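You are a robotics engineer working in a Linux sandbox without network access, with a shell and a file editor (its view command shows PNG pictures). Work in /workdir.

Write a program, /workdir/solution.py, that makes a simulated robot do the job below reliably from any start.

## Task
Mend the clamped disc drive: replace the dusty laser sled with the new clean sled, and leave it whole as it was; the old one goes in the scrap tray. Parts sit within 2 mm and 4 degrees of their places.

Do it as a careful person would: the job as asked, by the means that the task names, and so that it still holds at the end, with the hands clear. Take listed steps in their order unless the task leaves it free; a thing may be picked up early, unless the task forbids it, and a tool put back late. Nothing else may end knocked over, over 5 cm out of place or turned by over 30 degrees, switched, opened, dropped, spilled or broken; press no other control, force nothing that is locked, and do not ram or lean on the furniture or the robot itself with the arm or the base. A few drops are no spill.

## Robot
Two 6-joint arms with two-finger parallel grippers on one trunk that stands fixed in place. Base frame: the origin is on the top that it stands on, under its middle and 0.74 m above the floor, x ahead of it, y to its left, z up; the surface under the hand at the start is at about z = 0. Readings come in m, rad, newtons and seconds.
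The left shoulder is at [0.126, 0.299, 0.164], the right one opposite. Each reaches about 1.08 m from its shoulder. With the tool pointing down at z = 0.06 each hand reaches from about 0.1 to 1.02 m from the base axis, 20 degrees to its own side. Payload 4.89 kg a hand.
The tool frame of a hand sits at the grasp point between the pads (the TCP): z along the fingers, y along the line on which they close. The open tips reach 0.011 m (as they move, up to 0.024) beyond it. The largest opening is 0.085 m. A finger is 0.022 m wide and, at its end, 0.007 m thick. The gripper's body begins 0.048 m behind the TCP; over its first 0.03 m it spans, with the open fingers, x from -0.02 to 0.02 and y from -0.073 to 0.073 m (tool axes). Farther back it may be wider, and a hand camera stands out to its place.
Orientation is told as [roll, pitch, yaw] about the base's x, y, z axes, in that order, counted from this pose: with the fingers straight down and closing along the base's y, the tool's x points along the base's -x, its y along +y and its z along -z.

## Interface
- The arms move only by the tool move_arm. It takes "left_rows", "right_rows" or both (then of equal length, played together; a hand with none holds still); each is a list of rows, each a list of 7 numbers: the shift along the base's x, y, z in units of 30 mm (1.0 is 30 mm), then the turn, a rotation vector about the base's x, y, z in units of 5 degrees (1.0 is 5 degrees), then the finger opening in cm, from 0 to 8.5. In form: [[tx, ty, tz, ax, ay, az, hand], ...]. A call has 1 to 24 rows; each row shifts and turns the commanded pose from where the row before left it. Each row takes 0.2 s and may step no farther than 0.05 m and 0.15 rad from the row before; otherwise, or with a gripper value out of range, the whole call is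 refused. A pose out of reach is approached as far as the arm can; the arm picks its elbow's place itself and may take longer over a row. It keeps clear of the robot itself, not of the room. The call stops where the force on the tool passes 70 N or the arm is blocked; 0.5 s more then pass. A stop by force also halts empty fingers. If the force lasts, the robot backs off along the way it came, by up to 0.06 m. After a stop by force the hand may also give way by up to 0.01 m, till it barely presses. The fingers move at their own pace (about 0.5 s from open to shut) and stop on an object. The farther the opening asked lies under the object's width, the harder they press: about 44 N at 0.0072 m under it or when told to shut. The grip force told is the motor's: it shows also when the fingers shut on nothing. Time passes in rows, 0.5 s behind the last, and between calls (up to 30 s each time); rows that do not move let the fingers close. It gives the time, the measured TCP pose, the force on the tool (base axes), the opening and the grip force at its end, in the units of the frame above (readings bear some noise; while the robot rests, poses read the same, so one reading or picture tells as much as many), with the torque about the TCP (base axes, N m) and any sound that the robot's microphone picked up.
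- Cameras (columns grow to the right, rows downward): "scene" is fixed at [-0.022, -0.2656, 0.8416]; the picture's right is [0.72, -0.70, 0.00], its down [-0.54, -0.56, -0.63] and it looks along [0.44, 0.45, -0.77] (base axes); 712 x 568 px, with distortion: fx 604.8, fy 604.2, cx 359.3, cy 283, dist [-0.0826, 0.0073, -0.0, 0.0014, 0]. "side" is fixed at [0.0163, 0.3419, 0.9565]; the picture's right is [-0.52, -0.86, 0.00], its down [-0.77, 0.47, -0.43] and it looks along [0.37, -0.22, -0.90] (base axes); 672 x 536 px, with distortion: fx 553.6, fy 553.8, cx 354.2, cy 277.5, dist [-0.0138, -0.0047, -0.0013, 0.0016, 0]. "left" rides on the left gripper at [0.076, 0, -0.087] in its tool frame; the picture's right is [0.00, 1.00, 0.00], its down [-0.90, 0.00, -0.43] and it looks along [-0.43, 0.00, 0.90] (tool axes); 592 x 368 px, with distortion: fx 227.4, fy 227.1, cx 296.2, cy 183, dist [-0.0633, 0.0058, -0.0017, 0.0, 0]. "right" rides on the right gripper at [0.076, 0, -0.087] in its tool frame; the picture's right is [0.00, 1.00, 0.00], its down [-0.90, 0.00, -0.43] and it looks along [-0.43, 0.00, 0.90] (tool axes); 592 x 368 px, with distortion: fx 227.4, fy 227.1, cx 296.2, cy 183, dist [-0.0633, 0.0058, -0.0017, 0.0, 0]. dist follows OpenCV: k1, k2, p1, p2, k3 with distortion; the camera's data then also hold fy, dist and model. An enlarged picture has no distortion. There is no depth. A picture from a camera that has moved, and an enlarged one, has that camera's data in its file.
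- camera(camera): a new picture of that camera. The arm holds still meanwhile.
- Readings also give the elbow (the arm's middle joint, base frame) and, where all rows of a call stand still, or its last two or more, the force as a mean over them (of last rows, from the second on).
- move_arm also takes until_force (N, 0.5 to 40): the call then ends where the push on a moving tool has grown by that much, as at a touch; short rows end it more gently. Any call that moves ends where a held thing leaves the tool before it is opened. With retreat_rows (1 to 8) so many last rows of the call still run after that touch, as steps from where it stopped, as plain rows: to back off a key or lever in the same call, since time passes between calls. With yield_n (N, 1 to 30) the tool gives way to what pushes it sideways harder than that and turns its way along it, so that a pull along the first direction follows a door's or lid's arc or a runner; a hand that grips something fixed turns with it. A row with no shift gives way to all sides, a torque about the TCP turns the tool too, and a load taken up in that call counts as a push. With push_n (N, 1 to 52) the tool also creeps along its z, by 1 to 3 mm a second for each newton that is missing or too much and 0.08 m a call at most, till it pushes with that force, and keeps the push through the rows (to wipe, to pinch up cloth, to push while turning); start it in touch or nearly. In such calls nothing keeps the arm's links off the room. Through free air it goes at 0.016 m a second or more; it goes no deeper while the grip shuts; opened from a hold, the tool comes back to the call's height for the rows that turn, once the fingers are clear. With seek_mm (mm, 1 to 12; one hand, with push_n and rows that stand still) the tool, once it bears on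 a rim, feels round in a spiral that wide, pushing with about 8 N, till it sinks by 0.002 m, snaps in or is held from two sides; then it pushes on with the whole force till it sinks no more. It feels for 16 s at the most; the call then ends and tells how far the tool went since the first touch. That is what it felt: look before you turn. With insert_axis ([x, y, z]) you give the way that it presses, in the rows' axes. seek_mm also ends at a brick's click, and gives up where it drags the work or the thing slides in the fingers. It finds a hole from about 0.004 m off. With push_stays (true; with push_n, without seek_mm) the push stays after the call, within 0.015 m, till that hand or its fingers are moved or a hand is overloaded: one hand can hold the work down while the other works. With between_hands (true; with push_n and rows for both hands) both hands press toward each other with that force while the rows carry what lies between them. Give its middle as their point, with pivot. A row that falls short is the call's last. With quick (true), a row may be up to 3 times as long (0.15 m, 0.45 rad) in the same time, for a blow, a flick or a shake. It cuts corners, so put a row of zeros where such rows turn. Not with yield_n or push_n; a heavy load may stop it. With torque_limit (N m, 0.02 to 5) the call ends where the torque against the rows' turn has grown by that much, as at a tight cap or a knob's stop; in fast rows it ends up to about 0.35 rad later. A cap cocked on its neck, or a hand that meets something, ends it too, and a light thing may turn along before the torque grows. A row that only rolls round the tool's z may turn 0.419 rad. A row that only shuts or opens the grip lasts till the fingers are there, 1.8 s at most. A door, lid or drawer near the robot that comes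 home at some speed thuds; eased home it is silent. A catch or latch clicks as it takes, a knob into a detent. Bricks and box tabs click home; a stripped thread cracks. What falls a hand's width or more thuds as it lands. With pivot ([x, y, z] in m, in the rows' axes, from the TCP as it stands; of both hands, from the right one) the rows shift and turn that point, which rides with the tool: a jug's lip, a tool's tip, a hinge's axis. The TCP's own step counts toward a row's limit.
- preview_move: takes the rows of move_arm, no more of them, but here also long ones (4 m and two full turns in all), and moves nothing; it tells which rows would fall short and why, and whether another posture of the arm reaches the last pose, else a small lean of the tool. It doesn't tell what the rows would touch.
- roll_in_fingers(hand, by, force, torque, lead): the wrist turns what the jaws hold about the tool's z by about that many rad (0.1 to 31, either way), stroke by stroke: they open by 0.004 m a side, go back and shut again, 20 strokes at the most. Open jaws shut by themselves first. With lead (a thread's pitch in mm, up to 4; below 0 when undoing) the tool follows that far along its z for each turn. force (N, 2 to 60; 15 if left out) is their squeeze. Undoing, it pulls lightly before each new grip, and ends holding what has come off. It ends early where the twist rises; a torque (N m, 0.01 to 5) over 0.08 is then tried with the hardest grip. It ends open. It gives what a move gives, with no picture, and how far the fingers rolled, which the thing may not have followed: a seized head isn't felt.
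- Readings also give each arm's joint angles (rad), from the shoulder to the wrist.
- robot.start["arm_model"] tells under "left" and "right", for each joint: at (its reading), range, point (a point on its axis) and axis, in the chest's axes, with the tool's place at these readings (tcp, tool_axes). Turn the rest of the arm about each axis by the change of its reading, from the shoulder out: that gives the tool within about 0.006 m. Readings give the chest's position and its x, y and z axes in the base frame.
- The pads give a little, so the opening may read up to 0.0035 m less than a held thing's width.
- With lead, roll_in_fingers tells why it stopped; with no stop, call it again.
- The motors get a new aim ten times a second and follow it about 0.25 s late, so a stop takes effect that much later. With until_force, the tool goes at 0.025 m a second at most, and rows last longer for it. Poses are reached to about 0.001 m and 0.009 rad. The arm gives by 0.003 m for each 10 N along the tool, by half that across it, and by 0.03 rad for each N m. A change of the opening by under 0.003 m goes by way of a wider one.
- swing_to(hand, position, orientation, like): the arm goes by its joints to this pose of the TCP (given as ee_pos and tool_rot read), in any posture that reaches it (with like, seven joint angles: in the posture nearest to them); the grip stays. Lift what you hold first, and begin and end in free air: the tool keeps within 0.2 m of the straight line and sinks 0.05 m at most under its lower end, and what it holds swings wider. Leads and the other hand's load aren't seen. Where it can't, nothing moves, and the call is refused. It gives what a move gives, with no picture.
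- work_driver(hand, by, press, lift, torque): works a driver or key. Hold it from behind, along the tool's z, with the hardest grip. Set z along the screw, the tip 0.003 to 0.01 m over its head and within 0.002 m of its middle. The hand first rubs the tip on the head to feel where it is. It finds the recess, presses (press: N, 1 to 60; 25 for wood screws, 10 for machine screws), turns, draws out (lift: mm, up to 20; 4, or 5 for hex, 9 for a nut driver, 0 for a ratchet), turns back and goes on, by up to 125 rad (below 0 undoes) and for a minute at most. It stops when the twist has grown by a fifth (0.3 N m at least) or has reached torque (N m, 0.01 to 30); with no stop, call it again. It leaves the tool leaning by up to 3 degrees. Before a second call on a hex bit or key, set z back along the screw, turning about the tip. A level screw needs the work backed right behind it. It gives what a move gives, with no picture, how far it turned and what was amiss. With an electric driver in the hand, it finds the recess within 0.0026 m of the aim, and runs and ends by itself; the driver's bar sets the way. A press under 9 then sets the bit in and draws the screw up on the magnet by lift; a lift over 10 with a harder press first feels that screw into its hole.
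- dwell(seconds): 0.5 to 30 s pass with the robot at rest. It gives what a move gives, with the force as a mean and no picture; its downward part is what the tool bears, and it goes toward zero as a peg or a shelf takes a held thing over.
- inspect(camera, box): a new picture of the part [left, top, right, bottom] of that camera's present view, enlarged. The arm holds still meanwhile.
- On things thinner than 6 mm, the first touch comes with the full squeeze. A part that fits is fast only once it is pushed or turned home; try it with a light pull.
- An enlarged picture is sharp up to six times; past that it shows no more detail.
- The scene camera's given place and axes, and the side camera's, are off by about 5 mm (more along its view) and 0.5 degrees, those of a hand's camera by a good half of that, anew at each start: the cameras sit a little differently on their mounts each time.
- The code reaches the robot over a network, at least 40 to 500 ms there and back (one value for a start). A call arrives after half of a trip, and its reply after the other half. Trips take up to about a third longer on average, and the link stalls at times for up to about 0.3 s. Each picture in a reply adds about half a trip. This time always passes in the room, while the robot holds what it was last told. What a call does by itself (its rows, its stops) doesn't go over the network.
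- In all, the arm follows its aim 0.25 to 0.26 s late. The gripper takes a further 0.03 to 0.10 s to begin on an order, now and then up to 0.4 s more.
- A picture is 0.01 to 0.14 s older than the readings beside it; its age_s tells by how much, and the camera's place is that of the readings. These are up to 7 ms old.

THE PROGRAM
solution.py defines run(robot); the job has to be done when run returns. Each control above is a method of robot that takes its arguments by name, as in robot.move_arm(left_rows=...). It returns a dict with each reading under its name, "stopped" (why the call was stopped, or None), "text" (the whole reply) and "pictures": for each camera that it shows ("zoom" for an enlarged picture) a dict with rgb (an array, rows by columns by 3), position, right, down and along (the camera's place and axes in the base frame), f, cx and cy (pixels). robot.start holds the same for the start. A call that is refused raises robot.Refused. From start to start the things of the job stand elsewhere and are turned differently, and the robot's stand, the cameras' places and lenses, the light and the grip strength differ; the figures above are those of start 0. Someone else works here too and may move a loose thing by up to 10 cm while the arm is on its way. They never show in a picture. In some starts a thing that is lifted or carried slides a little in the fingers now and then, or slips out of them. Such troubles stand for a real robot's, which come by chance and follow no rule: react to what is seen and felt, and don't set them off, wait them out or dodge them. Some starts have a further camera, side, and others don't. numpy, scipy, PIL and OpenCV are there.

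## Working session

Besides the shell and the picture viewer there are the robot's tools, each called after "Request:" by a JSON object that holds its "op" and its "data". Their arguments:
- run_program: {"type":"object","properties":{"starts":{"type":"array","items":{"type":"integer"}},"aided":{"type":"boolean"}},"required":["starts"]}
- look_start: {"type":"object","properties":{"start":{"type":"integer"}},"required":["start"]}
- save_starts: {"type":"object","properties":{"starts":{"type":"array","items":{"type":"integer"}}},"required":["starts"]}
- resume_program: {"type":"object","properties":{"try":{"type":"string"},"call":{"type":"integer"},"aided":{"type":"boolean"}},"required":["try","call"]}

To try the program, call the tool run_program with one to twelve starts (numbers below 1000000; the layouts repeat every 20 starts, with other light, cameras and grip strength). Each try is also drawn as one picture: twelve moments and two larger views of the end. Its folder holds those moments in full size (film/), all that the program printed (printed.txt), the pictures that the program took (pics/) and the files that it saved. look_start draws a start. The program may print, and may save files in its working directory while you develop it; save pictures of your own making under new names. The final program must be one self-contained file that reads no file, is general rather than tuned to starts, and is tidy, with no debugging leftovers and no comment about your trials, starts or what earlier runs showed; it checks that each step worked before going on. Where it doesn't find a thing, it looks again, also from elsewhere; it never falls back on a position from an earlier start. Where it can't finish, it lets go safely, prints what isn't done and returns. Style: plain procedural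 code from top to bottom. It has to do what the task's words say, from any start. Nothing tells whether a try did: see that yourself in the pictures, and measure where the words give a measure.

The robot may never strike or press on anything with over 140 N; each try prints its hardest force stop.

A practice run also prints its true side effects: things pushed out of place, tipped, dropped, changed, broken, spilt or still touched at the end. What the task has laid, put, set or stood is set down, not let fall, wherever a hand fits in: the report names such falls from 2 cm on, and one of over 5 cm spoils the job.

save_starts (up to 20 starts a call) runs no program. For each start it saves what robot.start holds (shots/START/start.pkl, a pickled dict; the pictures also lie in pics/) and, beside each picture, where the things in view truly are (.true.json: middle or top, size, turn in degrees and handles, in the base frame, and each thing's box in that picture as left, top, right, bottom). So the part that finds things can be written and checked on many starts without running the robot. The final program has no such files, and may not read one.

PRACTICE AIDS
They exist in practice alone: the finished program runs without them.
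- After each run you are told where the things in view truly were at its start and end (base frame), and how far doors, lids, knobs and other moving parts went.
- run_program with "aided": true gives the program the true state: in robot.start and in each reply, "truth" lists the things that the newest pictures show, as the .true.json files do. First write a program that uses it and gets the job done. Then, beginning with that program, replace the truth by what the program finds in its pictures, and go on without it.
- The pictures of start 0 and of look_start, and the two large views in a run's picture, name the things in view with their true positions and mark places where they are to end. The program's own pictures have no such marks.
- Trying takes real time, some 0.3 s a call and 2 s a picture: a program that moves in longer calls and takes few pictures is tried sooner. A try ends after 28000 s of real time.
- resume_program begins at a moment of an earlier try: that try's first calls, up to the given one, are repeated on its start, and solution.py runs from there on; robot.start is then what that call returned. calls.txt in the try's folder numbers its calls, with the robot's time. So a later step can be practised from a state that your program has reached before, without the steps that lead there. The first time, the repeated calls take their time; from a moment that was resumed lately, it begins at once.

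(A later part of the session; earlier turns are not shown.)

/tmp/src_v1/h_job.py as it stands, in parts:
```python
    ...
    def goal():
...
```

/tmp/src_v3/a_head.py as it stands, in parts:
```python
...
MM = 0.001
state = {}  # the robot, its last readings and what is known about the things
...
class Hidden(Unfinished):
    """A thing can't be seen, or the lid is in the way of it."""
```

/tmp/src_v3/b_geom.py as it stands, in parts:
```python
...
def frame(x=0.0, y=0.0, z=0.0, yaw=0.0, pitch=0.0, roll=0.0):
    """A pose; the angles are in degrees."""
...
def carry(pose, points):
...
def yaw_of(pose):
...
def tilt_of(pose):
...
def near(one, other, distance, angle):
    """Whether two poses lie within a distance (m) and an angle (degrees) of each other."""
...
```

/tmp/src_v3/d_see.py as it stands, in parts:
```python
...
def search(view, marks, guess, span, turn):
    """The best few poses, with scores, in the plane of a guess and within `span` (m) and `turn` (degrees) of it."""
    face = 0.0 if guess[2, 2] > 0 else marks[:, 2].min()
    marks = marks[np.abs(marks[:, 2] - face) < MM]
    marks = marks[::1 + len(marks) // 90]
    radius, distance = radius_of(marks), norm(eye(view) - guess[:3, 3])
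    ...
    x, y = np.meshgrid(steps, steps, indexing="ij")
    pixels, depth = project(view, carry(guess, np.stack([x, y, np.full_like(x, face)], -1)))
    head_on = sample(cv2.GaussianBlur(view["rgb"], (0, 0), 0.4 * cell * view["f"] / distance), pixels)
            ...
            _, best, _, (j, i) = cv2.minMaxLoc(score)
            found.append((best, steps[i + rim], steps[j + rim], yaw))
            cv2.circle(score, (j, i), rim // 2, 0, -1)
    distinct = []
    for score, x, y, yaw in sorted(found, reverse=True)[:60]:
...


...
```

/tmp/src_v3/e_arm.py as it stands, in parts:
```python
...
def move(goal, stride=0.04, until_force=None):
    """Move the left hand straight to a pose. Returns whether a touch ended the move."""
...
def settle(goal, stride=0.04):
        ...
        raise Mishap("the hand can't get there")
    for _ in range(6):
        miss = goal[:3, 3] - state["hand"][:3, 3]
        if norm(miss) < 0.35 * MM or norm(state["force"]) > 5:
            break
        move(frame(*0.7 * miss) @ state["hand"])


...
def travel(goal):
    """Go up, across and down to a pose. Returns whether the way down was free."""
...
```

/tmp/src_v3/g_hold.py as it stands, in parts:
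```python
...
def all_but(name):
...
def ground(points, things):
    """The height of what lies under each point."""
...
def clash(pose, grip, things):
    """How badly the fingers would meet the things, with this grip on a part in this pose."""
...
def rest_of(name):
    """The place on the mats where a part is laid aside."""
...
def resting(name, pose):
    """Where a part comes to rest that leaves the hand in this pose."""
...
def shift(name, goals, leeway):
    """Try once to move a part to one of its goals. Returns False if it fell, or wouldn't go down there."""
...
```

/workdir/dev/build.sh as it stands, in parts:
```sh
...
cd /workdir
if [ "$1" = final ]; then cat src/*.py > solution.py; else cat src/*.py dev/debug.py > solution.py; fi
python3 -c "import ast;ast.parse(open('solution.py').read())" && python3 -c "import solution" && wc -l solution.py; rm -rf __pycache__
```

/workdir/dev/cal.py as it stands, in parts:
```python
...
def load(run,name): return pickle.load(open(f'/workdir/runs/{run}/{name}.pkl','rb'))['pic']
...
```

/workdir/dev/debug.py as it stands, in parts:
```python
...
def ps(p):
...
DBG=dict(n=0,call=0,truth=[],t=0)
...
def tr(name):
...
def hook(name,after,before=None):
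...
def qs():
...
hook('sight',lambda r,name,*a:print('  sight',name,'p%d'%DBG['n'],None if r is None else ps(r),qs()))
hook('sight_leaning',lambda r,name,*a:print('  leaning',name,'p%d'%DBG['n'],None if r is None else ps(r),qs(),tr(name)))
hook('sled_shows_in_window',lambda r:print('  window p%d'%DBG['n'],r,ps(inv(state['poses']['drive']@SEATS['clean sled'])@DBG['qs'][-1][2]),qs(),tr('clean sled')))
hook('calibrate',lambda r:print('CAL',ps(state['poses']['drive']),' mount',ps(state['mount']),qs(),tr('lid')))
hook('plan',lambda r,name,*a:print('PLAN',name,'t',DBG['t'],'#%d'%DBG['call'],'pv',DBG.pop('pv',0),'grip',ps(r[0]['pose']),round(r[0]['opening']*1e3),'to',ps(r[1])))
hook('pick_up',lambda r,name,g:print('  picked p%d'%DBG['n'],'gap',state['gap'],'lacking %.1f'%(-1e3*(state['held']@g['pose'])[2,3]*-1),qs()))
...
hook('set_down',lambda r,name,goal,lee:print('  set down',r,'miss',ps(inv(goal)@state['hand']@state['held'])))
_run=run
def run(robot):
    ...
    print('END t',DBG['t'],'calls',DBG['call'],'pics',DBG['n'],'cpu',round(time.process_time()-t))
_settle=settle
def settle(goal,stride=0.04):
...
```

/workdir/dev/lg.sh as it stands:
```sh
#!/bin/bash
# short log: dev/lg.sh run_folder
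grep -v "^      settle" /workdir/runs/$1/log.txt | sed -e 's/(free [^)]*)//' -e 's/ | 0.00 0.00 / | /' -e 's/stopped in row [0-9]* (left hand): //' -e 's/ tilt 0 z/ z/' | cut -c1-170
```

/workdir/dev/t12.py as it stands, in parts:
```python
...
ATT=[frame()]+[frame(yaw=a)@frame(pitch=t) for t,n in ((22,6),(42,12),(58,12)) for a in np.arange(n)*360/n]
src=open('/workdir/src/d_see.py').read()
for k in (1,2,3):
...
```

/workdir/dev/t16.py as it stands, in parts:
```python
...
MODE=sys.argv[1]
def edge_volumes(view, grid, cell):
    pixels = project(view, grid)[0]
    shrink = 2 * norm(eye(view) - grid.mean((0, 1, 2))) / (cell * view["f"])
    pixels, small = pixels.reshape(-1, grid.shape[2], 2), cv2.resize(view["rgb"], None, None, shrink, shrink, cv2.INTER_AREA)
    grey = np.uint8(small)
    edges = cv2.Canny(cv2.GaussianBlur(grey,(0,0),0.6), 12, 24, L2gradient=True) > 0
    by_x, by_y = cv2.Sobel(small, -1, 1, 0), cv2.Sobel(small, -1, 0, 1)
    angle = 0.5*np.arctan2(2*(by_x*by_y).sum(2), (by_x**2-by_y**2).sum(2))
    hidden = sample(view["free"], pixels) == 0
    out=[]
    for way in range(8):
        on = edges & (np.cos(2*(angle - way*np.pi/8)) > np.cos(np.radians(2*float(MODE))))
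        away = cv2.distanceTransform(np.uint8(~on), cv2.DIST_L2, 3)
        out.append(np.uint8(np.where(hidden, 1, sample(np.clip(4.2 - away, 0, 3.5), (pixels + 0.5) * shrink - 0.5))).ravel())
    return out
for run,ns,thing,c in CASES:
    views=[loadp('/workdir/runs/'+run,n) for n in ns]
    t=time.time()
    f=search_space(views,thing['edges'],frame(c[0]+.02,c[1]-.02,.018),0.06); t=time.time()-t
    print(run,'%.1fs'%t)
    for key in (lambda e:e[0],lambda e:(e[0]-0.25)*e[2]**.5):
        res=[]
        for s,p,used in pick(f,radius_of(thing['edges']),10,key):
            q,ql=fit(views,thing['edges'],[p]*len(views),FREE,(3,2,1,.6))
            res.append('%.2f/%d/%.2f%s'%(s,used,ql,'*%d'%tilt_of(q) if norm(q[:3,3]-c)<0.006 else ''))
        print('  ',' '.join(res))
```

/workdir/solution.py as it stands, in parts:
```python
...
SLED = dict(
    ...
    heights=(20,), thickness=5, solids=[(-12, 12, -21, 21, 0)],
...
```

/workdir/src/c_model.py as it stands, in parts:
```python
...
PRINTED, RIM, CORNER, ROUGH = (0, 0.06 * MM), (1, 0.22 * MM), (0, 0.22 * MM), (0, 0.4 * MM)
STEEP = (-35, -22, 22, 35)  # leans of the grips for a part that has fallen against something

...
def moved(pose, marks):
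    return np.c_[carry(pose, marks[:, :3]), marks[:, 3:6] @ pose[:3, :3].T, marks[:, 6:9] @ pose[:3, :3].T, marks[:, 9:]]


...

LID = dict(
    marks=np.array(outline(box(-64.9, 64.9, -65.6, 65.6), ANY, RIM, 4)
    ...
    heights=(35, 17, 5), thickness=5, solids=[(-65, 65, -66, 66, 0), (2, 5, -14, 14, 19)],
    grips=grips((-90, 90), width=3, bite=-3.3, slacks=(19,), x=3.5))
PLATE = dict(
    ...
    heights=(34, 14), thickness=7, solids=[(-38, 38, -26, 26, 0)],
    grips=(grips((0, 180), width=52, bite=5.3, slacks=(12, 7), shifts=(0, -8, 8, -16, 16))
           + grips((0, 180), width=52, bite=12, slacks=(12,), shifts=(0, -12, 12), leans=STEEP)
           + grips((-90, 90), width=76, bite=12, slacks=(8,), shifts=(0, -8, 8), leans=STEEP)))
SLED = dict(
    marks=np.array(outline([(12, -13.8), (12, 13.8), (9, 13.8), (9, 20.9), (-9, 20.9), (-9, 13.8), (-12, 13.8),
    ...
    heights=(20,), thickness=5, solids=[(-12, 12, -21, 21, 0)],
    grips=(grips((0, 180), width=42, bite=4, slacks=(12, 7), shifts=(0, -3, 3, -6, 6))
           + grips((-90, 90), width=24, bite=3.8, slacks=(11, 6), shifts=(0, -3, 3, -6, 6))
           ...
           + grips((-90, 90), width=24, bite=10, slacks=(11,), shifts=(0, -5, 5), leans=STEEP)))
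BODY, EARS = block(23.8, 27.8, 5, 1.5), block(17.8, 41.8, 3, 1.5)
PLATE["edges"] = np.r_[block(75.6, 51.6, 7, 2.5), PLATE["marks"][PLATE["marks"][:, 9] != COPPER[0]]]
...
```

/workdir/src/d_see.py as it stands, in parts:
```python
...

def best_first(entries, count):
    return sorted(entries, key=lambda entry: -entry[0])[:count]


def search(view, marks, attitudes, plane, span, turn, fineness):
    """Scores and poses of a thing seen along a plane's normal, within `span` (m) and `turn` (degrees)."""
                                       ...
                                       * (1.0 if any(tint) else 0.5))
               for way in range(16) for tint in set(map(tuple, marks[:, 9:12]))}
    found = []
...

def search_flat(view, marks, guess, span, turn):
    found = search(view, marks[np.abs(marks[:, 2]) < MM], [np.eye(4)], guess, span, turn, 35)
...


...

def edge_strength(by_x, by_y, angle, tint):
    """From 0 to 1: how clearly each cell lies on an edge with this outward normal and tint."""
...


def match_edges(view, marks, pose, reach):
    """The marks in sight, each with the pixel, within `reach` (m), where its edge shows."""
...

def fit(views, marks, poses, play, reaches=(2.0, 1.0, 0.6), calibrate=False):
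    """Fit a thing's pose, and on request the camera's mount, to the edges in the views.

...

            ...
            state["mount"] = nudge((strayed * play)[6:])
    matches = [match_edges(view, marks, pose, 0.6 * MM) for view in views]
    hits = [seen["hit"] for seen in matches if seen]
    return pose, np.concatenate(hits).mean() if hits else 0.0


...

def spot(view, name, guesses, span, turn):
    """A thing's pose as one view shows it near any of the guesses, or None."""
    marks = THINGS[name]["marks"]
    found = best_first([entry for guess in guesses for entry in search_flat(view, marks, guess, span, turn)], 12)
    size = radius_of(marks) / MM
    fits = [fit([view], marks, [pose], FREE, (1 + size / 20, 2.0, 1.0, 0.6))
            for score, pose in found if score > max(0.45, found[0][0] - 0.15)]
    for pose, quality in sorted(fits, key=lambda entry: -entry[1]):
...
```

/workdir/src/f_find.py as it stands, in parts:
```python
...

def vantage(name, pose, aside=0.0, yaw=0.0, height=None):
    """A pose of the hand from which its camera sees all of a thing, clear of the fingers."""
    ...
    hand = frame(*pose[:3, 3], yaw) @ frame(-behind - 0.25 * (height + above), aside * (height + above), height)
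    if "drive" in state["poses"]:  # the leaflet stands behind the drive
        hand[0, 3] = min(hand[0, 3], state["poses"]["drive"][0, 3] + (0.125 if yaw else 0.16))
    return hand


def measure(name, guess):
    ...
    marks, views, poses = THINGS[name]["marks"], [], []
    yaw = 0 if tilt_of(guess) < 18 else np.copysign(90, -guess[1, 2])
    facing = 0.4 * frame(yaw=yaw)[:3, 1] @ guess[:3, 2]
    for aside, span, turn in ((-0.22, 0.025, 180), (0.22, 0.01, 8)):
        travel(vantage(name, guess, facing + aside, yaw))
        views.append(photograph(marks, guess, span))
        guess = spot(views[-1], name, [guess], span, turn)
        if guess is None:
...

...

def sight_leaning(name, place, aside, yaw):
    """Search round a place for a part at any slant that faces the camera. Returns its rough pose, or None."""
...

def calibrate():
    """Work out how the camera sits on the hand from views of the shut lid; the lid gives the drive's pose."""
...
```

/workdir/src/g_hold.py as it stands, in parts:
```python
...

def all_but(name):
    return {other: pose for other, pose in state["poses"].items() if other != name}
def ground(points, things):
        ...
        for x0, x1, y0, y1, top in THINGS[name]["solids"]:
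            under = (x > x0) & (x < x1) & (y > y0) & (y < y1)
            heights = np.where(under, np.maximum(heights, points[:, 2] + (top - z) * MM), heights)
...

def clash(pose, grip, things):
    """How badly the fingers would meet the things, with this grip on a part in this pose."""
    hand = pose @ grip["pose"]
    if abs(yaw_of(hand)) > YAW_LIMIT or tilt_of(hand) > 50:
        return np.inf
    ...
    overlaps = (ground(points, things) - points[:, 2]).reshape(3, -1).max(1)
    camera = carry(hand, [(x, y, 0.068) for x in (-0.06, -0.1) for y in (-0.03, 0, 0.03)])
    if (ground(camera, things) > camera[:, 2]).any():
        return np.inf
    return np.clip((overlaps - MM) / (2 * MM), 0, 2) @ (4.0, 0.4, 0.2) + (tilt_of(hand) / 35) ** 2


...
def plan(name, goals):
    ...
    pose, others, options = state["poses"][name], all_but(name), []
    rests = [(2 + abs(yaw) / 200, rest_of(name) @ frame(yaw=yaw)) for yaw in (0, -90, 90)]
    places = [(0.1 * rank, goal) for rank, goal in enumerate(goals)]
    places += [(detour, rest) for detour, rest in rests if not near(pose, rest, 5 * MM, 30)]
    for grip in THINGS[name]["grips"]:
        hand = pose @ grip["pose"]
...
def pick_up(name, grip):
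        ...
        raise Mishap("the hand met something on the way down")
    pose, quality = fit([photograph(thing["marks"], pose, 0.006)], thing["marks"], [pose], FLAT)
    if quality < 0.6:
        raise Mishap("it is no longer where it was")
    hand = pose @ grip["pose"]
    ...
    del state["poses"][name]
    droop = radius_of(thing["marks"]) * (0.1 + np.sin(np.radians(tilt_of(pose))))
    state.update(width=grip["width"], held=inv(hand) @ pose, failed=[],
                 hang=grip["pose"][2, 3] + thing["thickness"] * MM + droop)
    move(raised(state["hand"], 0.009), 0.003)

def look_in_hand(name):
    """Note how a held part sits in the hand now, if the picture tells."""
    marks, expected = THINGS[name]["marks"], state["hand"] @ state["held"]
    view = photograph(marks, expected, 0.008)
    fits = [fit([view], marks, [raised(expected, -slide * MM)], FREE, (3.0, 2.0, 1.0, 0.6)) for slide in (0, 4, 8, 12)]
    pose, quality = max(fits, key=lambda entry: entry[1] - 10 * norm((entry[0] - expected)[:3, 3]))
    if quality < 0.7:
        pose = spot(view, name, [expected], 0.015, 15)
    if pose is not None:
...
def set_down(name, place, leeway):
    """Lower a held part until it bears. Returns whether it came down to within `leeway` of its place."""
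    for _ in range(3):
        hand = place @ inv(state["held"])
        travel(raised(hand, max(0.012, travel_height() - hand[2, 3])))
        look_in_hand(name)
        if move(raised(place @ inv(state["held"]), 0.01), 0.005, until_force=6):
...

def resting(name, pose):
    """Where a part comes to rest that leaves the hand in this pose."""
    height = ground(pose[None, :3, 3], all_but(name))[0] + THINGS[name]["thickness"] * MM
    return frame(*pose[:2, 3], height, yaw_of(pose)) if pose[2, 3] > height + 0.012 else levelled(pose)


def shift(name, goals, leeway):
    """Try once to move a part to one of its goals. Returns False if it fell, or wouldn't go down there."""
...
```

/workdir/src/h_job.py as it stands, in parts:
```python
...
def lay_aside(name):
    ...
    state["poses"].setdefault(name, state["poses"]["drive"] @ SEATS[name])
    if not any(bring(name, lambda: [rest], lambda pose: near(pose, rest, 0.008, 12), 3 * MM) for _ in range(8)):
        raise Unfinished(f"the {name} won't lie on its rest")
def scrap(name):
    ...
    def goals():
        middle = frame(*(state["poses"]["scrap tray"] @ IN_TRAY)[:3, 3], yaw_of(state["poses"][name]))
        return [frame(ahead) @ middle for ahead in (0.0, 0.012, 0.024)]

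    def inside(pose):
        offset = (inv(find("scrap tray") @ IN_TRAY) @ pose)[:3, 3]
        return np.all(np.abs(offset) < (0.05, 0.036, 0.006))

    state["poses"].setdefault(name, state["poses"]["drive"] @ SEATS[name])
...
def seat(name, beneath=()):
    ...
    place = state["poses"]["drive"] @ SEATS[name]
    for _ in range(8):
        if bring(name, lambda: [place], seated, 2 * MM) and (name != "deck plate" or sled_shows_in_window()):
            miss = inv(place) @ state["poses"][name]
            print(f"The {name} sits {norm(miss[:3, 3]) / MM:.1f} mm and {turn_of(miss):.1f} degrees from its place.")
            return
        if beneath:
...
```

```bash
cd /workdir && python - <<'EOF'
import json,glob
d=json.load(open(glob.glob('/workdir/shots/0/pics/*side.true.json')[0]))
print([t for t in (d if isinstance(d,list) else d.get('things',d.get('truth'))) if 'scrap' in t['name']])
def sub(path, old, new):
    s=open(path).read()
    assert s.count(old)==1,(path,old,s.count(old))
    open(path,'w').write(s.replace(old,new))
p='src/d_see.py'
s=open(p).read()
old=open('/tmp/src_v3/d_see.py').read()
flat=old[old.index('def search('):old.index('def edge_strength')]
flat=flat.replace('''    face = 0.0 if guess[2, 2] > 0 else marks[:, 2].min()
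    marks = marks[np.abs(marks[:, 2] - face) < MM]
''','''    marks = marks[np.abs(marks[:, 2]) < MM]
''').replace('np.full_like(x, face)','0 * x').replace('marks[:, 6:9]','marks[:, 9:12]')
flat=flat[:flat.index('    distinct = []')].replace('found.append((best, steps[i + rim], steps[j + rim], yaw))','found.append((best, guess @ frame(steps[i + rim], steps[j + rim], 0, yaw)))')
flat+='''    return best_few(found, 3, radius / 2, 35)


'''
a=s.index('def best_first'); b=s.index('def edge_strength')
s=s[:a]+'''def best_few(found, count, distance=0.0, angle=0.0):
    """Of scores with their poses, the best few that don't lie near each other."""
    few = []
    for score, pose in sorted(found, key=lambda entry: -entry[0])[:50 * count]:
        if len(few) < count and not any(near(pose, other, distance, angle) for _, other in few):
            few.append((score, pose))
    return few


'''+flat+s[b:]
s=s.replace('search_flat(','search(').replace('best_first(','best_few(')
s=s.replace('def match_edges','''def edge_volumes(view, grid, cell):
    """For each of eight ways in a view: how near, from 0 to 3, the points of a grid show to an edge."""
    shrink = 2 * norm(eye(view) - grid.mean((0, 1, 2))) / (cell * view["f"])
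    small = cv2.resize(view["rgb"], None, None, shrink, shrink, cv2.INTER_AREA)
    edges = cv2.Canny(cv2.GaussianBlur(np.uint8(small), (0, 0), 0.6), 12, 24, L2gradient=True) > 0
    by_x, by_y = cv2.Sobel(small, -1, 1, 0), cv2.Sobel(small, -1, 0, 1)
    doubled = np.arctan2(2 * np.sum(by_x * by_y, 2), np.sum(by_x ** 2 - by_y ** 2, 2))
    pixels = project(view, grid)[0].reshape(-1, grid.shape[2], 2)
    volumes = []
    for way in range(8):
        away = cv2.distanceTransform(np.uint8(~edges | (np.cos(doubled - way * np.pi / 4) < 0.77)), cv2.DIST_L2, 3)
        nearness = sample(np.clip(4.2 - away, 0, 3), (pixels + 0.5) * shrink - 0.5)
        volumes.append(np.uint8(np.where(sample(view["free"], pixels), nearness, 1)).ravel())
    return volumes


def search_space(views, marks, middle, span):
    """The best few poses, in any attitude and within `span` (m) of a point, that explain edges in all the views."""
    radius, marks = radius_of(marks), marks[::1 + len(marks) // 110]
    cells, rim = radius / 16 * np.array([1, 1, 2]), np.array([18, 18, 10])
    size, levels = 2 * int(span / cells[0]) + 1, int(0.045 / cells[2]) + 1
    side, corner = size + 2 * rim[0], np.r_[middle[:2] - span, state["table"]]
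    k, i, j = np.mgrid[:levels + 2 * rim[2] + 1, :side, :side]
    grid = corner + (np.stack([i, j, k], -1) - rim) * cells
    sights = [(edge_volumes(view, grid, cells[0]), (eye(view) - middle) / norm(eye(view) - middle),
               project(view, middle + MM * np.eye(3))[0] - project(view, middle)[0]) for view in views]
    found, length = [], levels * side * side
    for step, yaw in product(range(150), np.arange(0, 360, 7.5)):
        attitude = frame(yaw=yaw, pitch=np.degrees(np.arccos(1 - (step + 0.5) / 75))) @ frame(yaw=137.5 * step)
        places, normals, faces = np.split(moved(attitude, marks)[:, :9], 3, axis=1)
        starts, tangents = (np.int64(np.round(places / cells)) + rim) @ (side, 1, side * side), np.cross(faces, normals)
        total, count = np.zeros(length, np.uint16), 0
        for volumes, toward, to_pixels in sights:
            shown = (faces @ toward > 0.2) & (np.abs(tangents @ toward) < 0.9)
            right, down = (tangents[shown] @ to_pixels).T
            score = np.zeros(length, np.uint8)
            for start, way in zip(starts[shown], np.int64(np.round(np.arctan2(-right, down) * 8 / np.pi)) % 8):
                score += volumes[way][start:start + length]
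            total, count = total + score, count + shown.sum()
        total = total.reshape(levels, side, side)[:, :size, :size]
        k, i, j = np.unravel_index(total.argmax(), total.shape)
        found.append(((total[k, i, j] - 0.75 * count) / count ** 0.5, frame(*corner + cells * (i, j, k)) @ attitude))
    return best_few(found, 16, radius / 3, 22)


def match_edges''')
s=s.replace('''    matches = [match_edges(view, marks, pose, 0.6 * MM) for view in views]
    hits = [seen["hit"] for seen in matches if seen]
    return pose, np.concatenate(hits).mean() if hits else 0.0
''','''    hits = hits_of(views, marks, pose)
    return pose, hits.sum() / max(len(hits), 1)
''').replace('def fit(views','''def hits_of(views, marks, pose):
    """For each mark in sight, whether it lies on an edge."""
    matches = [match_edges(view, marks, pose, 0.6 * MM) for view in views]
    return np.array([hit for seen in matches if seen for hit in seen["hit"]])


def fit(views''')
s=s.replace('''def spot(view, name, guesses, span, turn):
    """A thing's pose as one view shows it near any of the guesses, or None."""
    marks = THINGS[name]["marks"]
    found = best_few([entry for guess in guesses for entry in search(view, marks, guess, span, turn)], 12)
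''','''def spot(view, name, guess, span, turn):
    """A thing's pose as one view shows it near a guess, or None."""
    marks = THINGS[name]["marks"]
    found = search(view, marks, guess, span, turn)
''').replace("max(0.45, found","max(0.5, found")
s+='''

def marks_for(view, name, pose):
    """The marks on a part's top face if the view shows that well, else those on all its edges."""
    thing, toward = THINGS[name], eye(view) - pose[:3, 3]
    return thing["marks"] if toward @ pose[:3, 2] > 0.55 * norm(toward) else thing.get("edges", thing["marks"])
'''
open(p,'w').write(s)

p='src/f_find.py'
s=open(p).read()
s=s.replace('''    yaw = 0 if tilt_of(guess) < 18 else np.copysign(90, -guess[1, 2])
    facing = 0.4 * frame(yaw=yaw)[:3, 1] @ guess[:3, 2]
''','').replace("vantage(name, guess, facing + aside, yaw)","vantage(name, guess, aside)").replace('[guess], ','guess, ').replace('[lid], ','lid, ').replace('search_flat','search').replace('best_first','best_few')
a=s.index('def sight_leaning'); b=s.index('def calibrate')
s=s[:a]+'''def measure_fallen(name, guess):
    """Look round a place from five sides for a part that lies anyhow, and note its pose. Returns whether it was there."""
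    if "edges" not in THINGS[name]:
        return False
    marks, others, views = THINGS[name]["edges"], all_but(name), []
    for aside, yaw in ((0.5, -90), (0.5, 0), (-0.5, 0), (-0.5, 90), (0.4, 90)):
        travel(vantage(name, guess, aside, yaw, 0.15))
        views.append(photograph(marks, guess, 0.065))
    found = []
    for _, start in search_space(views, marks, guess[:3, 3], 0.065):
        pose, quality = fit(views, marks, [start] * 5, FREE, (radius_of(marks) / MM / 8, 2.0, 1.0, 0.6))
        points = carry(pose, marks[:, :3])
        lies = -0.007 < np.min(points[:, 2] - ground(points, others)) < 0.007
        if quality > 0.58 and lies and not any(near(pose, others[other], 0.008, 360) for other in others if "sled" in other):
            found.append(((quality - 0.4) * len(hits_of(views, marks, pose)), pose))
    if found:
        state["poses"][name] = best_few(found, 1)[0][1]
    return bool(found)


def searches(name):
    """Look for a thing where it was, round there and all over the table. Yields whether each look found it."""
    def confirm(guess):
        return guess is not None and (tilt_of(guess) > 30 and measure_fallen(name, guess) or measure(name, guess))

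    last_seen = state["poses"].get(name)
    if last_seen is not None:
        yield confirm(last_seen)
        x, y = last_seen[:2, 3]
        for yaw in (0, -80, 80):
            yield confirm(sight(name, frame(min(x, 0.48), y, state["table"] + 0.22, yaw)))
        yield measure_fallen(name, last_seen)
    for x, yaw in ((0.38, 0), (0.27, 0), (0.46, 0), (0.36, -80), (0.36, 80)):
        for y in sorted((-0.15, 0.18, 0.5), key=lambda y: abs(y - state["hand"][1, 3])):
            yield confirm(sight(name, frame(x, y, state["table"] + 0.29, yaw)))
    if last_seen is not None:
        for x, y in ((0, 0.1), (0, -0.1), (0.09, 0.05), (0.09, -0.05), (-0.07, 0.05), (-0.07, -0.05)):
            yield measure_fallen(name, frame(x, y) @ last_seen)


def find(name):
    """A thing's present pose."""
    if not any(searches(name)):
        raise Hidden(f"the {name} is nowhere to be seen")
    return state["poses"][name]


'''+s[b:]
open(p,'w').write(s)

p='src/c_model.py'
sub(p,"STEEP = (-35, -22, 22, 35)  # leans of the grips for a part that has fallen against something",
      "STEEP = (-85, -70, -57, -45, -33, -22, 22, 33, 45, 57, 70, 85)  # leans of the grips for a fallen part")
sub(p,'''LID = dict(''','''def both_faces(ways, thickness):
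    """Grips from above, and the same ones for a part that lies face down."""
    return ways + [dict(way, pose=frame(z=-thickness * MM, pitch=180) @ way["pose"]) for way in ways]


def attitudes(breadth, thickness, yaw):
    """Ways for a part to lie, each with a cost: face up, on a long edge, and face down."""
    ways = [(abs(turn) / 200, frame(yaw=turn)) for turn in (0, -90, 90, 180)]
    for turn, roll in product((0, 180), (-90, 90, 180)):
        middle = frame(z=((thickness if roll == 180 else breadth) / 2 - thickness) * MM, yaw=turn, roll=roll)
        ways.append((abs(roll) / 9, middle @ frame(z=thickness / 2 * MM, yaw=yaw)))
    return ways


LID = dict(''')
sub(p,"    grips=grips((-90, 90), width=3, bite=-3.3, slacks=(19,), x=3.5))","    grips=grips((-90, 90), width=3, bite=-3.3, slacks=(19,), x=3.5),\n    attitudes=[(abs(turn) / 200, frame(yaw=turn)) for turn in (0, -90, 90)])")
s=open(p).read()
a=s.index("    grips=(grips((0, 180), width=52"); b=s.index("SLED = dict(")
s=s[:a]+'''    attitudes=attitudes(breadth=52, thickness=7, yaw=0),
    grips=both_faces(grips((0, 180), width=52, bite=5.3, slacks=(12, 7), shifts=(0, -8, 8, -16, 16))
                     + grips((0, 180), width=52, bite=13, slacks=(12,), shifts=(0, -12, 12), leans=STEEP)
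                     + grips((-90, 90), width=76, bite=13, slacks=(8,), shifts=(0, -8, 8), leans=STEEP), 7))
'''+s[b:]
a=s.index("    grips=(grips((0, 180), width=42"); b=s.index("BODY, EARS")
s=s[:a]+'''    attitudes=attitudes(breadth=24, thickness=5, yaw=90),
    grips=both_faces(grips((0, 180), width=42, bite=4, slacks=(12, 7), shifts=(0, -3, 3, -6, 6))
                     + grips((-90, 90), width=24, bite=3.8, slacks=(11, 6), shifts=(0, -3, 3, -6, 6))
                     + grips((0, 180), width=42, bite=11, slacks=(12,), shifts=(0, -4, 4), leans=STEEP)
                     + grips((-90, 90), width=24, bite=11, slacks=(11,), shifts=(0, -5, 5), leans=STEEP), 5))
'''+s[b:]
open(p,'w').write(s)

p='src/g_hold.py'
sub(p,'''        under = (x > x0) & (x < x1) & (y > y0) & (y < y1)''','''        under = (x > x0) & (x < x1) & (y > y0) & (y < y1) & (tilt_of(pose) < 60)''')
sub(p,"tilt_of(hand) > 50:","tilt_of(hand) > 58:")
sub(p,'''    camera = carry(hand, [(x, y, 0.068) for x in (-0.06, -0.1) for y in (-0.03, 0, 0.03)])
    if (ground(camera, things) > camera[:, 2]).any():
        return np.inf
    return np.clip((overlaps - MM) / (2 * MM), 0, 2) @ (4.0, 0.4, 0.2) + (tilt_of(hand) / 35) ** 2
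''','''    body = carry(hand, [(x, y, z) for x, z in ((-0.092, 0.076), (-0.05, 0.05), (0.05, 0.05), (0.06, 0.12))
                        for y in (-0.04, -0.02, 0, 0.02, 0.04)])
    x, _, z = carry(hand, (0, 0, 0.2))
    struck = (overlaps[0] > 5 * MM) + np.any(ground(body, things) > body[:, 2]) + 0.5 * (x > room_ahead(z))
    return np.clip((overlaps - MM) / (2 * MM), 0, 2) @ (4.0, 0.4, 0.2) + 20 * struck + (tilt_of(hand) / 35) ** 2
''')
sub(p,'''    rests = [(2 + abs(yaw) / 200, rest_of(name) @ frame(yaw=yaw)) for yaw in (0, -90, 90)]
    places = [(0.1 * rank, goal) for rank, goal in enumerate(goals)]
    places += [(detour, rest) for detour, rest in rests if not near(pose, rest, 5 * MM, 30)]
''','''    rests = [(2 + detour, rest_of(name) @ attitude) for detour, attitude in THINGS[name]["attitudes"]]
    places = goals + [(detour, rest) for detour, rest in rests if not near(pose, rest, 5 * MM, 30)]
''')
sub(p,'''    pose, quality = fit([photograph(thing["marks"], pose, 0.006)], thing["marks"], [pose], FLAT)
    if quality < 0.6:
''','''    view = photograph(thing["marks"], pose, 0.008)
    pose, quality = fit([view], marks_for(view, name, pose), [pose], FLAT if tilt_of(pose) < 30 else FREE / 50)
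    if quality < 0.5:
''')
sub(p,'''    droop = radius_of(thing["marks"]) * (0.1 + np.sin(np.radians(tilt_of(pose))))
    state.update(width=grip["width"], held=inv(hand) @ pose, failed=[],
                 hang=grip["pose"][2, 3] + thing["thickness"] * MM + droop)
''','''    state.update(width=grip["width"], held=inv(hand) @ pose, failed=[])
''')
sub(p,'''    marks, expected = THINGS[name]["marks"], state["hand"] @ state["held"]
    view = photograph(marks, expected, 0.008)
''','''    expected = state["hand"] @ state["held"]
    view = photograph(THINGS[name]["marks"], expected, 0.008)
    marks = marks_for(view, name, expected)
''')
sub(p,"spot(view, name, [expected], 0.015, 15)","spot(view, name, expected, 0.015, 15)")
sub(p,'''    """Lower a held part until it bears. Returns whether it came down to within `leeway` of its place."""
''','''    """Lower a held part until it bears. Returns whether it came down to within `leeway` of its place."""
    slant = max(norm(pose[:2, 2]) for pose in (place, state["hand"] @ state["held"]))
    state["hang"] = (norm(state["held"][:3, 3]) + THINGS[name]["thickness"] * MM
                     + (0.1 + slant) * radius_of(THINGS[name]["marks"]))
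''')
s=open(p).read()
a=s.index('def resting'); b=s.index('def shift')
s=s[:a]+'''def resting(name, pose):
    """Where a part comes to rest that leaves the hand in this pose."""
    height = ground(pose[None, :3, 3], all_but(name))[0] + THINGS[name]["thickness"] * MM
    return pose if state["borne"] else frame(*pose[:2, 3], height, yaw_of(pose))


'''+s[b:]
# ground and all_but are needed for finding as well
a=s.index('def all_but'); b=s.index('def clash')
shared=s[a:b]; s=s[:a]+s[b:]
open(p,'w').write(s)
p='src/f_find.py'
sub(p,'def vantage(',shared+'''def room_ahead(height):
    """How far forward the hand may go at a height: the leaflet stands behind the drive."""
    return state["poses"]["drive"][0, 3] + 0.08 + 0.35 * height if "drive" in state["poses"] else np.inf


def vantage(''')
sub(p,'''    if "drive" in state["poses"]:  # the leaflet stands behind the drive
        hand[0, 3] = min(hand[0, 3], state["poses"]["drive"][0, 3] + (0.125 if yaw else 0.16))
''','''    hand[0, 3] = min(hand[0, 3], room_ahead(hand[2, 3]) + (-0.015 if yaw else 0.035))
''')

p='src/h_job.py'
sub(p,"lambda: [rest],","lambda: [(0, rest)],")
sub(p,"lambda: [place],","lambda: [(0, place)],")
sub(p,'''        middle = frame(*(state["poses"]["scrap tray"] @ IN_TRAY)[:3, 3], yaw_of(state["poses"][name]))
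        return [frame(ahead) @ middle for ahead in (0.0, 0.012, 0.024)]
''','''        x, y, z = (state["poses"]["scrap tray"] @ IN_TRAY)[:3, 3]
        return [(8 * ahead + detour / 20, frame(x + ahead, y, z) @ attitude)
                for ahead in (0.0, 0.012, 0.024) for detour, attitude in THINGS[name]["attitudes"]]
''')
sub(p,'''        offset = (inv(find("scrap tray") @ IN_TRAY) @ pose)[:3, 3]
        return np.all(np.abs(offset) < (0.05, 0.036, 0.006))
''','''        points = carry(inv(find("scrap tray") @ IN_TRAY) @ pose, THINGS[name]["edges"][:, :3])
        return np.all(np.abs(points[:, :2]) < (0.063, 0.048)) and points[:, 2].min() < 0.0
''')

p='dev/debug.py'
sub(p,"hook('sight_leaning',lambda r,name,*a:print('  leaning',name,'p%d'%DBG['n'],None if r is None else ps(r),qs(),tr(name)))",
"hook('measure_fallen',lambda r,name,*a:print('  fallen',name,'p%d'%DBG['n'],ps(state['poses'][name])+' T%d'%tilt_of(state['poses'][name]) if r else 'FAILED',tr(name),'\\n     ',qs()))")
sub(p,"print('PLAN',name,'t',DBG['t'],'#%d'%DBG['call'],'pv',DBG.pop('pv',0),'grip',ps(r[0]['pose']),round(r[0]['opening']*1e3),'to',ps(r[1]))",
"print('PLAN',name,'t',DBG['t'],'#%d'%DBG['call'],'pv',DBG.pop('pv',0),'hand',ps(state['poses'][name]@r[0]['pose']).split('|')[1],'->',ps(r[1]@r[0]['pose']).split('|')[1],round(r[0]['opening']*1e3),'to',ps(r[1]))")
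s=open(p).read(); s=s[:s.index('_settle=settle')]; open(p,'w').write(s)

p='src/e_arm.py'
sub(p,'''    for _ in range(6):
        miss = goal[:3, 3] - state["hand"][:3, 3]
        if norm(miss) < 0.35 * MM or norm(state["force"]) > 5:
            break
        move(frame(*0.7 * miss) @ state["hand"])''','''    for _ in range(8):
        miss = goal[:3, 3] - state["hand"][:3, 3]
        if norm(miss * (1, 1, 0.6)) < 0.5 * MM or norm(state["force"]) > 5:
            break
        move(frame(*0.5 * miss) @ state["hand"])''')
EOF
dev/build.sh; grep -n "hindrance" -A3 src/g_hold.py | head -8
```

```text
[{'name': 'drv scrap', 'top': [0.32, 0.345, 0.004], 'size': [0.094, 0.124], 'yaw': -90.0}, {'name': 'scrap tray', 'centre': [0.32, 0.345, 0.013], 'size': [0.1, 0.13, 0.025], 'yaw': -90.0, 'tilt': 0, 'foot_top_z': [0.0, 0.025], 'box': [226, 334, 307, 423]}]
1111 solution.py
31:def hindrance(lid):
32-    """How badly the lid, in this pose, keeps the fingers from the ears of the clean sled."""
33-    return min(grip["cost"] + clash(state["poses"]["clean sled"], grip, {"lid": lid})
34-               for grip in SLED["grips"] if grip["width"] > 0.04 and not tilt_of(grip["pose"]))
--
39:    if name == "clean sled" and hindrance(state["poses"]["lid"]) > 2:
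40-        raise Hidden("the lid is in the way of the clean sled")
41-    pose, others, options = state["poses"][name], all_but(name), []
```

```bash
cd /workdir && python - <<'EOF'
def sub(path, old, new):
    s=open(path).read()
    assert s.count(old)==1,(path,old,s.count(old))
    open(path,'w').write(s.replace(old,new))
p='src/g_hold.py'
sub(p,'''    return min(grip["cost"] + clash(state["poses"]["clean sled"], grip, {"lid": lid})
               for grip in SLED["grips"] if grip["width"] > 0.04 and not tilt_of(grip["pose"]))''',
'''    sled = state["poses"]["clean sled"]
    sled = frame(*carry(sled, (0, 0, -2.5 * MM)), yaw_of(sled)) @ frame(z=2.5 * MM)
    return min(grip["cost"] + clash(sled, grip, {"lid": lid})
               for grip in SLED["grips"] if grip["width"] > 0.04 and tilt_of(grip["pose"]) < 1)''')
sub(p,'''    x, _, z = carry(hand, (0, 0, 0.2))
    struck = (overlaps[0] > 5 * MM) + np.any(ground(body, things) > body[:, 2]) + 0.5 * (x > room_ahead(z))
''','''    x, _, z = carry(hand, (0, 0, 0.2))
    struck = sum([overlaps[0] > 5 * MM, np.any(ground(body, things) > body[:, 2]),
                  x > max(room_ahead(z), hand[0, 3] + 0.01)])
''')
sub('src/f_find.py',"lies = -0.007 <","lies = -0.012 <")
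EOF
sed -i 's/^DROP,MAXDROPS=.*/DROP,MAXDROPS=0.0,8/' dev/debug.py; dev/build.sh; cat > dev/x1.py <<'EOF'

def mend(to_do):
    park_right_arm(); survey(); take_off_lid()
    def put(name, place):
        find(name); keep=THINGS[name]['attitudes']
        ok=shift(name,[(-30,place)],3*MM); print('PUT',name,ok)
    lay_aside('deck plate')
    for name in ('deck plate','clean sled'):
        lay_aside(name)
        A=THINGS[name]['attitudes']; rest=rest_of(name)
        put(name,rest@A[4][1]); put(name,rest@A[6][1])
        if name=='deck plate':
            state['poses'][name]=rest
            find(name)
        else:
            d=state['poses']['drive']
            put(name,frame(d[0,3]-0.03,d[1,3]-0.15,state['table']+5.5*MM,40)@A[6][1])
            state['poses'][name]=frame(d[0,3]-0.01,d[1,3]-0.17,0.005)
        lay_aside(name)
EOF
python - <<'EOF'
s=open('/workdir/solution.py').read()
i=s.index('_run=run')
open('/workdir/solution.py','w').write(s[:i]+open('/workdir/dev/x1.py').read()+s[i:])
EOF
```

```text
1114 solution.py
```

Request:
{"op": "run_program", "data": {"starts": [1], "aided": true}}

```text
start 1: the program ran to its end; ended at 623 s after 480 calls; force stops 0; side effects: none; picture: runs/020_start1/film.png
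truly, at the start (base frame, m): clean sled middle [0.301, -0.122, 0.006], turned -91.0 degrees; taped drive lid middle [0.356, 0.222, 0.043], turned -90.0 degrees; drv scrap top [0.32, 0.395, 0.004], turned -90.0 degrees; leaflet middle [0.616, 0.116, 0.133], turned -87.0 degrees; scrap tray middle [0.32, 0.395, 0.013], turned -90.0 degrees
truly, at the end (base frame, m): clean sled middle [0.299, -0.09, 0.016], turned -90.0 degrees; deck plate middle [0.466, 0.384, 0.015], turned -90.0 degrees; taped drive lid middle [0.42, -0.13, 0.025], turned -90.0 degrees; dusty laser sled middle [0.319, 0.222, 0.028], turned -90.0 degrees; drv scrap top [0.32, 0.395, 0.004], turned -90.0 degrees; fan motor middle [0.44, -0.494, 0.041], turned -90.0 degrees; heater coil middle [0.43, -0.595, 0.031], turned -90.0 degrees; lint filter middle [0.325, -0.56, 0.041], turned -90.0 degrees; intake grille middle [0.325, -0.51, 0.041], turned -90.0 degrees; nozzle grille middle [0.315, -0.61, 0.03], turned -90.0 degrees; leaflet middle [0.616, 0.116, 0.133], turned -87.0 degrees; leaflet middle [0.623, -0.83, 0.133], turned -90.0 degrees
solution.py:1082: UserWarning: Gimbal lock detected. Setting third angle to zero since it is not possible to uniquely determine all angles.
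  r=old(*a,**k); after(r,*a,**k); return r
PUT deck plate True
PUT deck plate True
clean sled: it doesn't go all the way down
PUT clean sled False
PUT clean sled True
PUT clean sled True
 MENDED
END t 623.4 calls 480 pics 96 cpu 64
```

```bash
cd /workdir && dev/lg.sh 020_start1 | sed -n '/PLAN deck plate/,$p' | sed -n '9,$p' | cut -c1-160
```

```text
  measure deck plate p46 465.58 384.04 18.34 | 0.15  q 1.00 1.00 J1.00 J1.00   TRUE [0.466, 0.384] yaw 0.0 z [0.011, 0.019]
  measure deck plate p48 465.67 384.09 18.20 | 0.16  q 1.00 1.00 J1.00 J1.00   TRUE [0.466, 0.384] yaw 0.0 z [0.011, 0.019]
PLAN deck plate t 185.9 #150 pv 2 hand  0.00 33.00 -89.84 ->  -0.00 -57.00 -90.01 84 to 465.37 388.05 36.56 | -90.00 0.00 -0.01
  picked p49 gap 0.076 lacking -0.0 q 1.00
  in hand p50 change -0.15 1.36 -0.07 | -0.65 -0.84 -0.16 q 0.98 0.98 0.39 0.18   TRUE [0.466, 0.384] yaw 132.0 tilt 90 z [0.075, 0.127]
  in hand p51 change -0.01 -0.01 -0.11 | -0.30 -0.20 0.02 q 0.98 0.35 0.31 0.23   TRUE [0.465, 0.386] yaw 20.0 tilt 90 z [0.021, 0.073]
    #183 [0.4653, 0.3931, 0.0456] F [-0.1, 0.1, 0.3] gap 0.076 [] TOUCH
  set down True miss -0.03 -0.20 -0.39 | 0.36 0.07 -0.06
PUT deck plate True
  fallen deck plate p56 465.99 388.39 34.66 | 89.75 0.21 178.87 T89   TRUE [0.465, 0.385] yaw 175.0 tilt 90 z [0.011, 0.063] 
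      q J0.60 J0.39 J0.58 J0.36 J0.53 J0.56 J0.49 J0.33 J0.25 J0.62 J0.29 J0.33 J0.48 J0.30 J0.32 J0.52
PLAN deck plate t 256.8 #225 pv 27 hand  -0.38 56.75 88.56 ->  0.00 -33.00 89.99 84 to 465.37 384.55 17.56 | 179.99
  picked p57 gap 0.076 lacking -0.0 q 0.59
  in hand p58 LOST q 0.29 0.62 0.52 0.49   TRUE [0.465, 0.384] yaw 0.0 z [0.096, 0.104]
  in hand p59 LOST q 0.67 0.66 0.48 0.51   TRUE [0.465, 0.383] yaw 0.0 z [0.019, 0.028]
    #256 [0.4653, 0.3768, 0.0242] F [-0.1, 0.5, 4.3] gap 0.076 [] 
    #257 [0.4653, 0.3768, 0.0241] F [-0.6, -0.1, 1.7] gap 0.076 [] TOUCH
  set down True miss -0.24 -0.11 2.24 | 0.28 0.19 0.07
PUT deck plate True
  measure deck plate p61 465.61 383.82 17.83 | -0.16  q 1.00 1.00 J1.00 J1.00   TRUE [0.466, 0.384] yaw 0.0 z [0.011, 0.019]
  measure deck plate p63 465.73 383.83 17.60 | -0.16  q 1.00 1.00 J1.00 J1.00   TRUE [0.466, 0.384] yaw 0.0 z [0.011, 0.019]
  measure clean sled p65 301.40 -122.66 7.52 | -0.56  q 1.00 1.00 J1.00 J1.00   TRUE [0.301, -0.122] yaw -1.0 z [0.003, 0.009]
PLAN clean sled t 339.2 #276 pv 2 hand  0.00 0.00 89.44 ->  0.00 0.00 90.08 35 to 299.19 -90.45 17.34 | 0.08
    #293 [0.3015, -0.1227, 0.0263] F [0.0, 0.5, 0.1] gap 0.0348 [] TOUCH
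  picked p66 gap 0.024 lacking -0.3 q 1.00
  in hand p67 change -0.02 -0.22 0.93 | 0.04 0.24 0.52 q 1.00 1.00 0.40 0.41   TRUE [0.298, -0.09] yaw 1.0 z [0.05, 0.056]
  in hand p68 change 0.00 -0.05 0.04 | -0.03 -0.11 -0.03 q 1.00 1.00 0.40 0.29   TRUE [0.299, -0.091] yaw 0.0 z [0.022, 0.029]
    #311 [0.299, -0.0901, 0.0377] F [0.3, -0.2, 0.0] gap 0.024 [] TOUCH
  set down True miss -0.15 0.01 0.84 | -0.22 -0.04 0.08
  measure clean sled p70 299.05 -90.69 17.51 | 0.10  q 1.00 1.00 J1.00 J1.00   TRUE [0.299, -0.09] yaw 0.0 z [0.013, 0.019]
  measure clean sled p72 298.93 -90.53 17.58 | 0.15  q 1.00 1.00 J0.84 J0.79   TRUE [0.299, -0.09] yaw 0.0 z [0.013, 0.019]
PLAN clean sled t 407.9 #327 pv 2 hand  0.00 -33.00 0.15 ->  -0.00 57.00 90.08 54 to 299.18 -87.95 24.34 | -90.08 90.00 0.00
  picked p73 gap 0.0419 lacking 0.0 q 0.90
  in hand p74 change -2.52 -0.21 1.09 | 2.31 -0.33 3.15 q 0.91 0.91 0.91 0.43   TRUE [0.299, -0.089] yaw 89.0 tilt 90 z [0.071, 0.095]
  in hand p75 change 0.61 -0.05 -0.24 | -0.20 -0.10 -0.48 q 0.93 0.93 0.44 0.39   TRUE [0.299, -0.092] yaw 91.0 tilt 90 z [0.019, 0.045]
    #347 [0.2975, -0.0761, 0.0425] F [-0.1, 0.3, -0.5] gap 0.0419 [] the arm was blocked (forearm on something outside); the commanded
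  in hand p76 change -0.66 0.03 0.25 | 0.19 0.12 0.48 q 0.92 0.92 0.92 0.53   TRUE [0.3, -0.091] yaw 91.0 tilt 90 z [0.069, 0.095]
  in hand p77 change 0.84 -0.04 -0.31 | -0.21 -0.17 -0.56 q 0.94 0.94 0.44 0.39   TRUE [0.299, -0.09] yaw 91.0 tilt 90 z [0.019, 0.045]
    #354 [0.2977, -0.0754, 0.0433] F [-1.1, -0.3, -0.7] gap 0.0419 [] the arm was blocked (forearm on something outside); the commanded
  in hand p78 change -0.61 0.02 0.23 | 0.19 0.11 0.49 q 0.91 0.91 0.91 0.41   TRUE [0.299, -0.091] yaw 90.0 tilt 90 z [0.069, 0.095]
  in hand p79 change 0.35 -0.00 -0.14 | -0.14 -0.04 -0.37 q 0.94 0.92 0.45 0.39   TRUE [0.299, -0.091] yaw 91.0 tilt 91 z [0.021, 0.047]
    #361 [0.2982, -0.0756, 0.0451] F [-0.5, 1.0, 0.0] gap 0.0419 [] the arm was blocked (forearm on something outside); the commanded
  set down False miss -10.92 -0.30 -0.41 | -0.10 0.42 -0.50
clean sled: it doesn't go all the way down
  in hand p80 change 1.35 0.01 -0.51 | -0.84 0.16 -2.41 q 0.98 0.47 0.61 0.48   TRUE [0.3, -0.091] yaw -2.0 tilt 1 z [0.073, 0.08]
  in hand p81 change 0.23 0.01 -0.07 | 0.01 -0.06 0.03 q 0.97 0.58 0.31 0.16   TRUE [0.3, -0.09] yaw 0.0 z [0.022, 0.029]
    #382 [0.287, -0.0899, 0.0313] F [-0.4, 0.5, 0.4] gap 0.0419 [] TOUCH
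  set down True miss -0.23 0.23 0.70 | -0.17 0.36 0.41
PUT clean sled False
  measure clean sled p83 298.30 -90.33 18.09 | 0.47  q 1.00 1.00 J1.00 J1.00   TRUE [0.298, -0.09] yaw 0.0 z [0.013, 0.019]
PLAN clean sled t 503.8 #394 pv 2 hand  0.00 0.00 0.47 ->  0.00 0.00 -89.92 54 to 299.19 -90.45 17.34 | -89.92
  picked p84 gap 0.0418 lacking 0.0 q 1.00
  in hand p85 change 0.17 -0.08 0.24 | -1.30 -0.61 0.16 q 1.00 1.00 0.26 0.28   TRUE [0.3, -0.091] yaw -90.0 tilt 1 z [0.048, 0.055]
  in hand p86 change 0.08 -0.01 -0.06 | -0.04 -0.03 0.03 q 1.00 1.00 0.17 0.15   TRUE [0.299, -0.089] yaw 270.0 z [0.024, 0.031]
    #427 [0.2992, -0.0898, 0.0359] F [0.5, -0.4, 1.1] gap 0.0418 [] TOUCH
  set down True miss 0.10 -0.35 0.54 | 0.03 -0.01 -0.21
PUT clean sled True
  measure clean sled p88 299.15 -90.68 17.18 | -90.09  q 1.00 1.00 J1.00 J1.00   TRUE [0.299, -0.09] yaw 270.0 z [0.013, 0.019]
PLAN clean sled t 563.6 #439 pv 2 hand  0.00 0.00 -0.09 ->  0.00 0.00 90.08 35 to 299.19 -90.45 17.34 | 0.08
  picked p89 gap 0.0239 lacking 0.0 q 1.00
  in hand p90 change 0.00 -0.98 0.87 | -0.39 0.49 0.48 q 1.00 1.00 0.41 0.37   TRUE [0.299, -0.09] yaw 0.0 tilt 1 z [0.05, 0.057]
  in hand p91 change -0.00 -0.02 0.03 | -0.01 -0.07 -0.04 q 1.00 1.00 0.39 0.27   TRUE [0.3, -0.09] yaw 0.0 z [0.021, 0.028]
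    #464 [0.2989, -0.0894, 0.0373] F [-0.5, -1.4, 1.6] gap 0.0239 [] TOUCH
  set down True miss -0.10 0.05 0.69 | -0.39 0.14 -0.15
PUT clean sled True
  measure clean sled p92 FAILED  q    TRUE [0.299, -0.09] yaw 0.0 z [0.013, 0.019]
  sight clean sled p94 299.52 -90.61 17.64 | 0.40 -0.08 0.01 q 1.00
  measure clean sled p96 298.99 -90.71 18.15 | -0.02  q 1.00 1.00 J1.00 J1.00   TRUE [0.299, -0.09] yaw 0.0 z [0.013, 0.019]
The drive is mended, and the dusty sled lies in the scrap tray.
```

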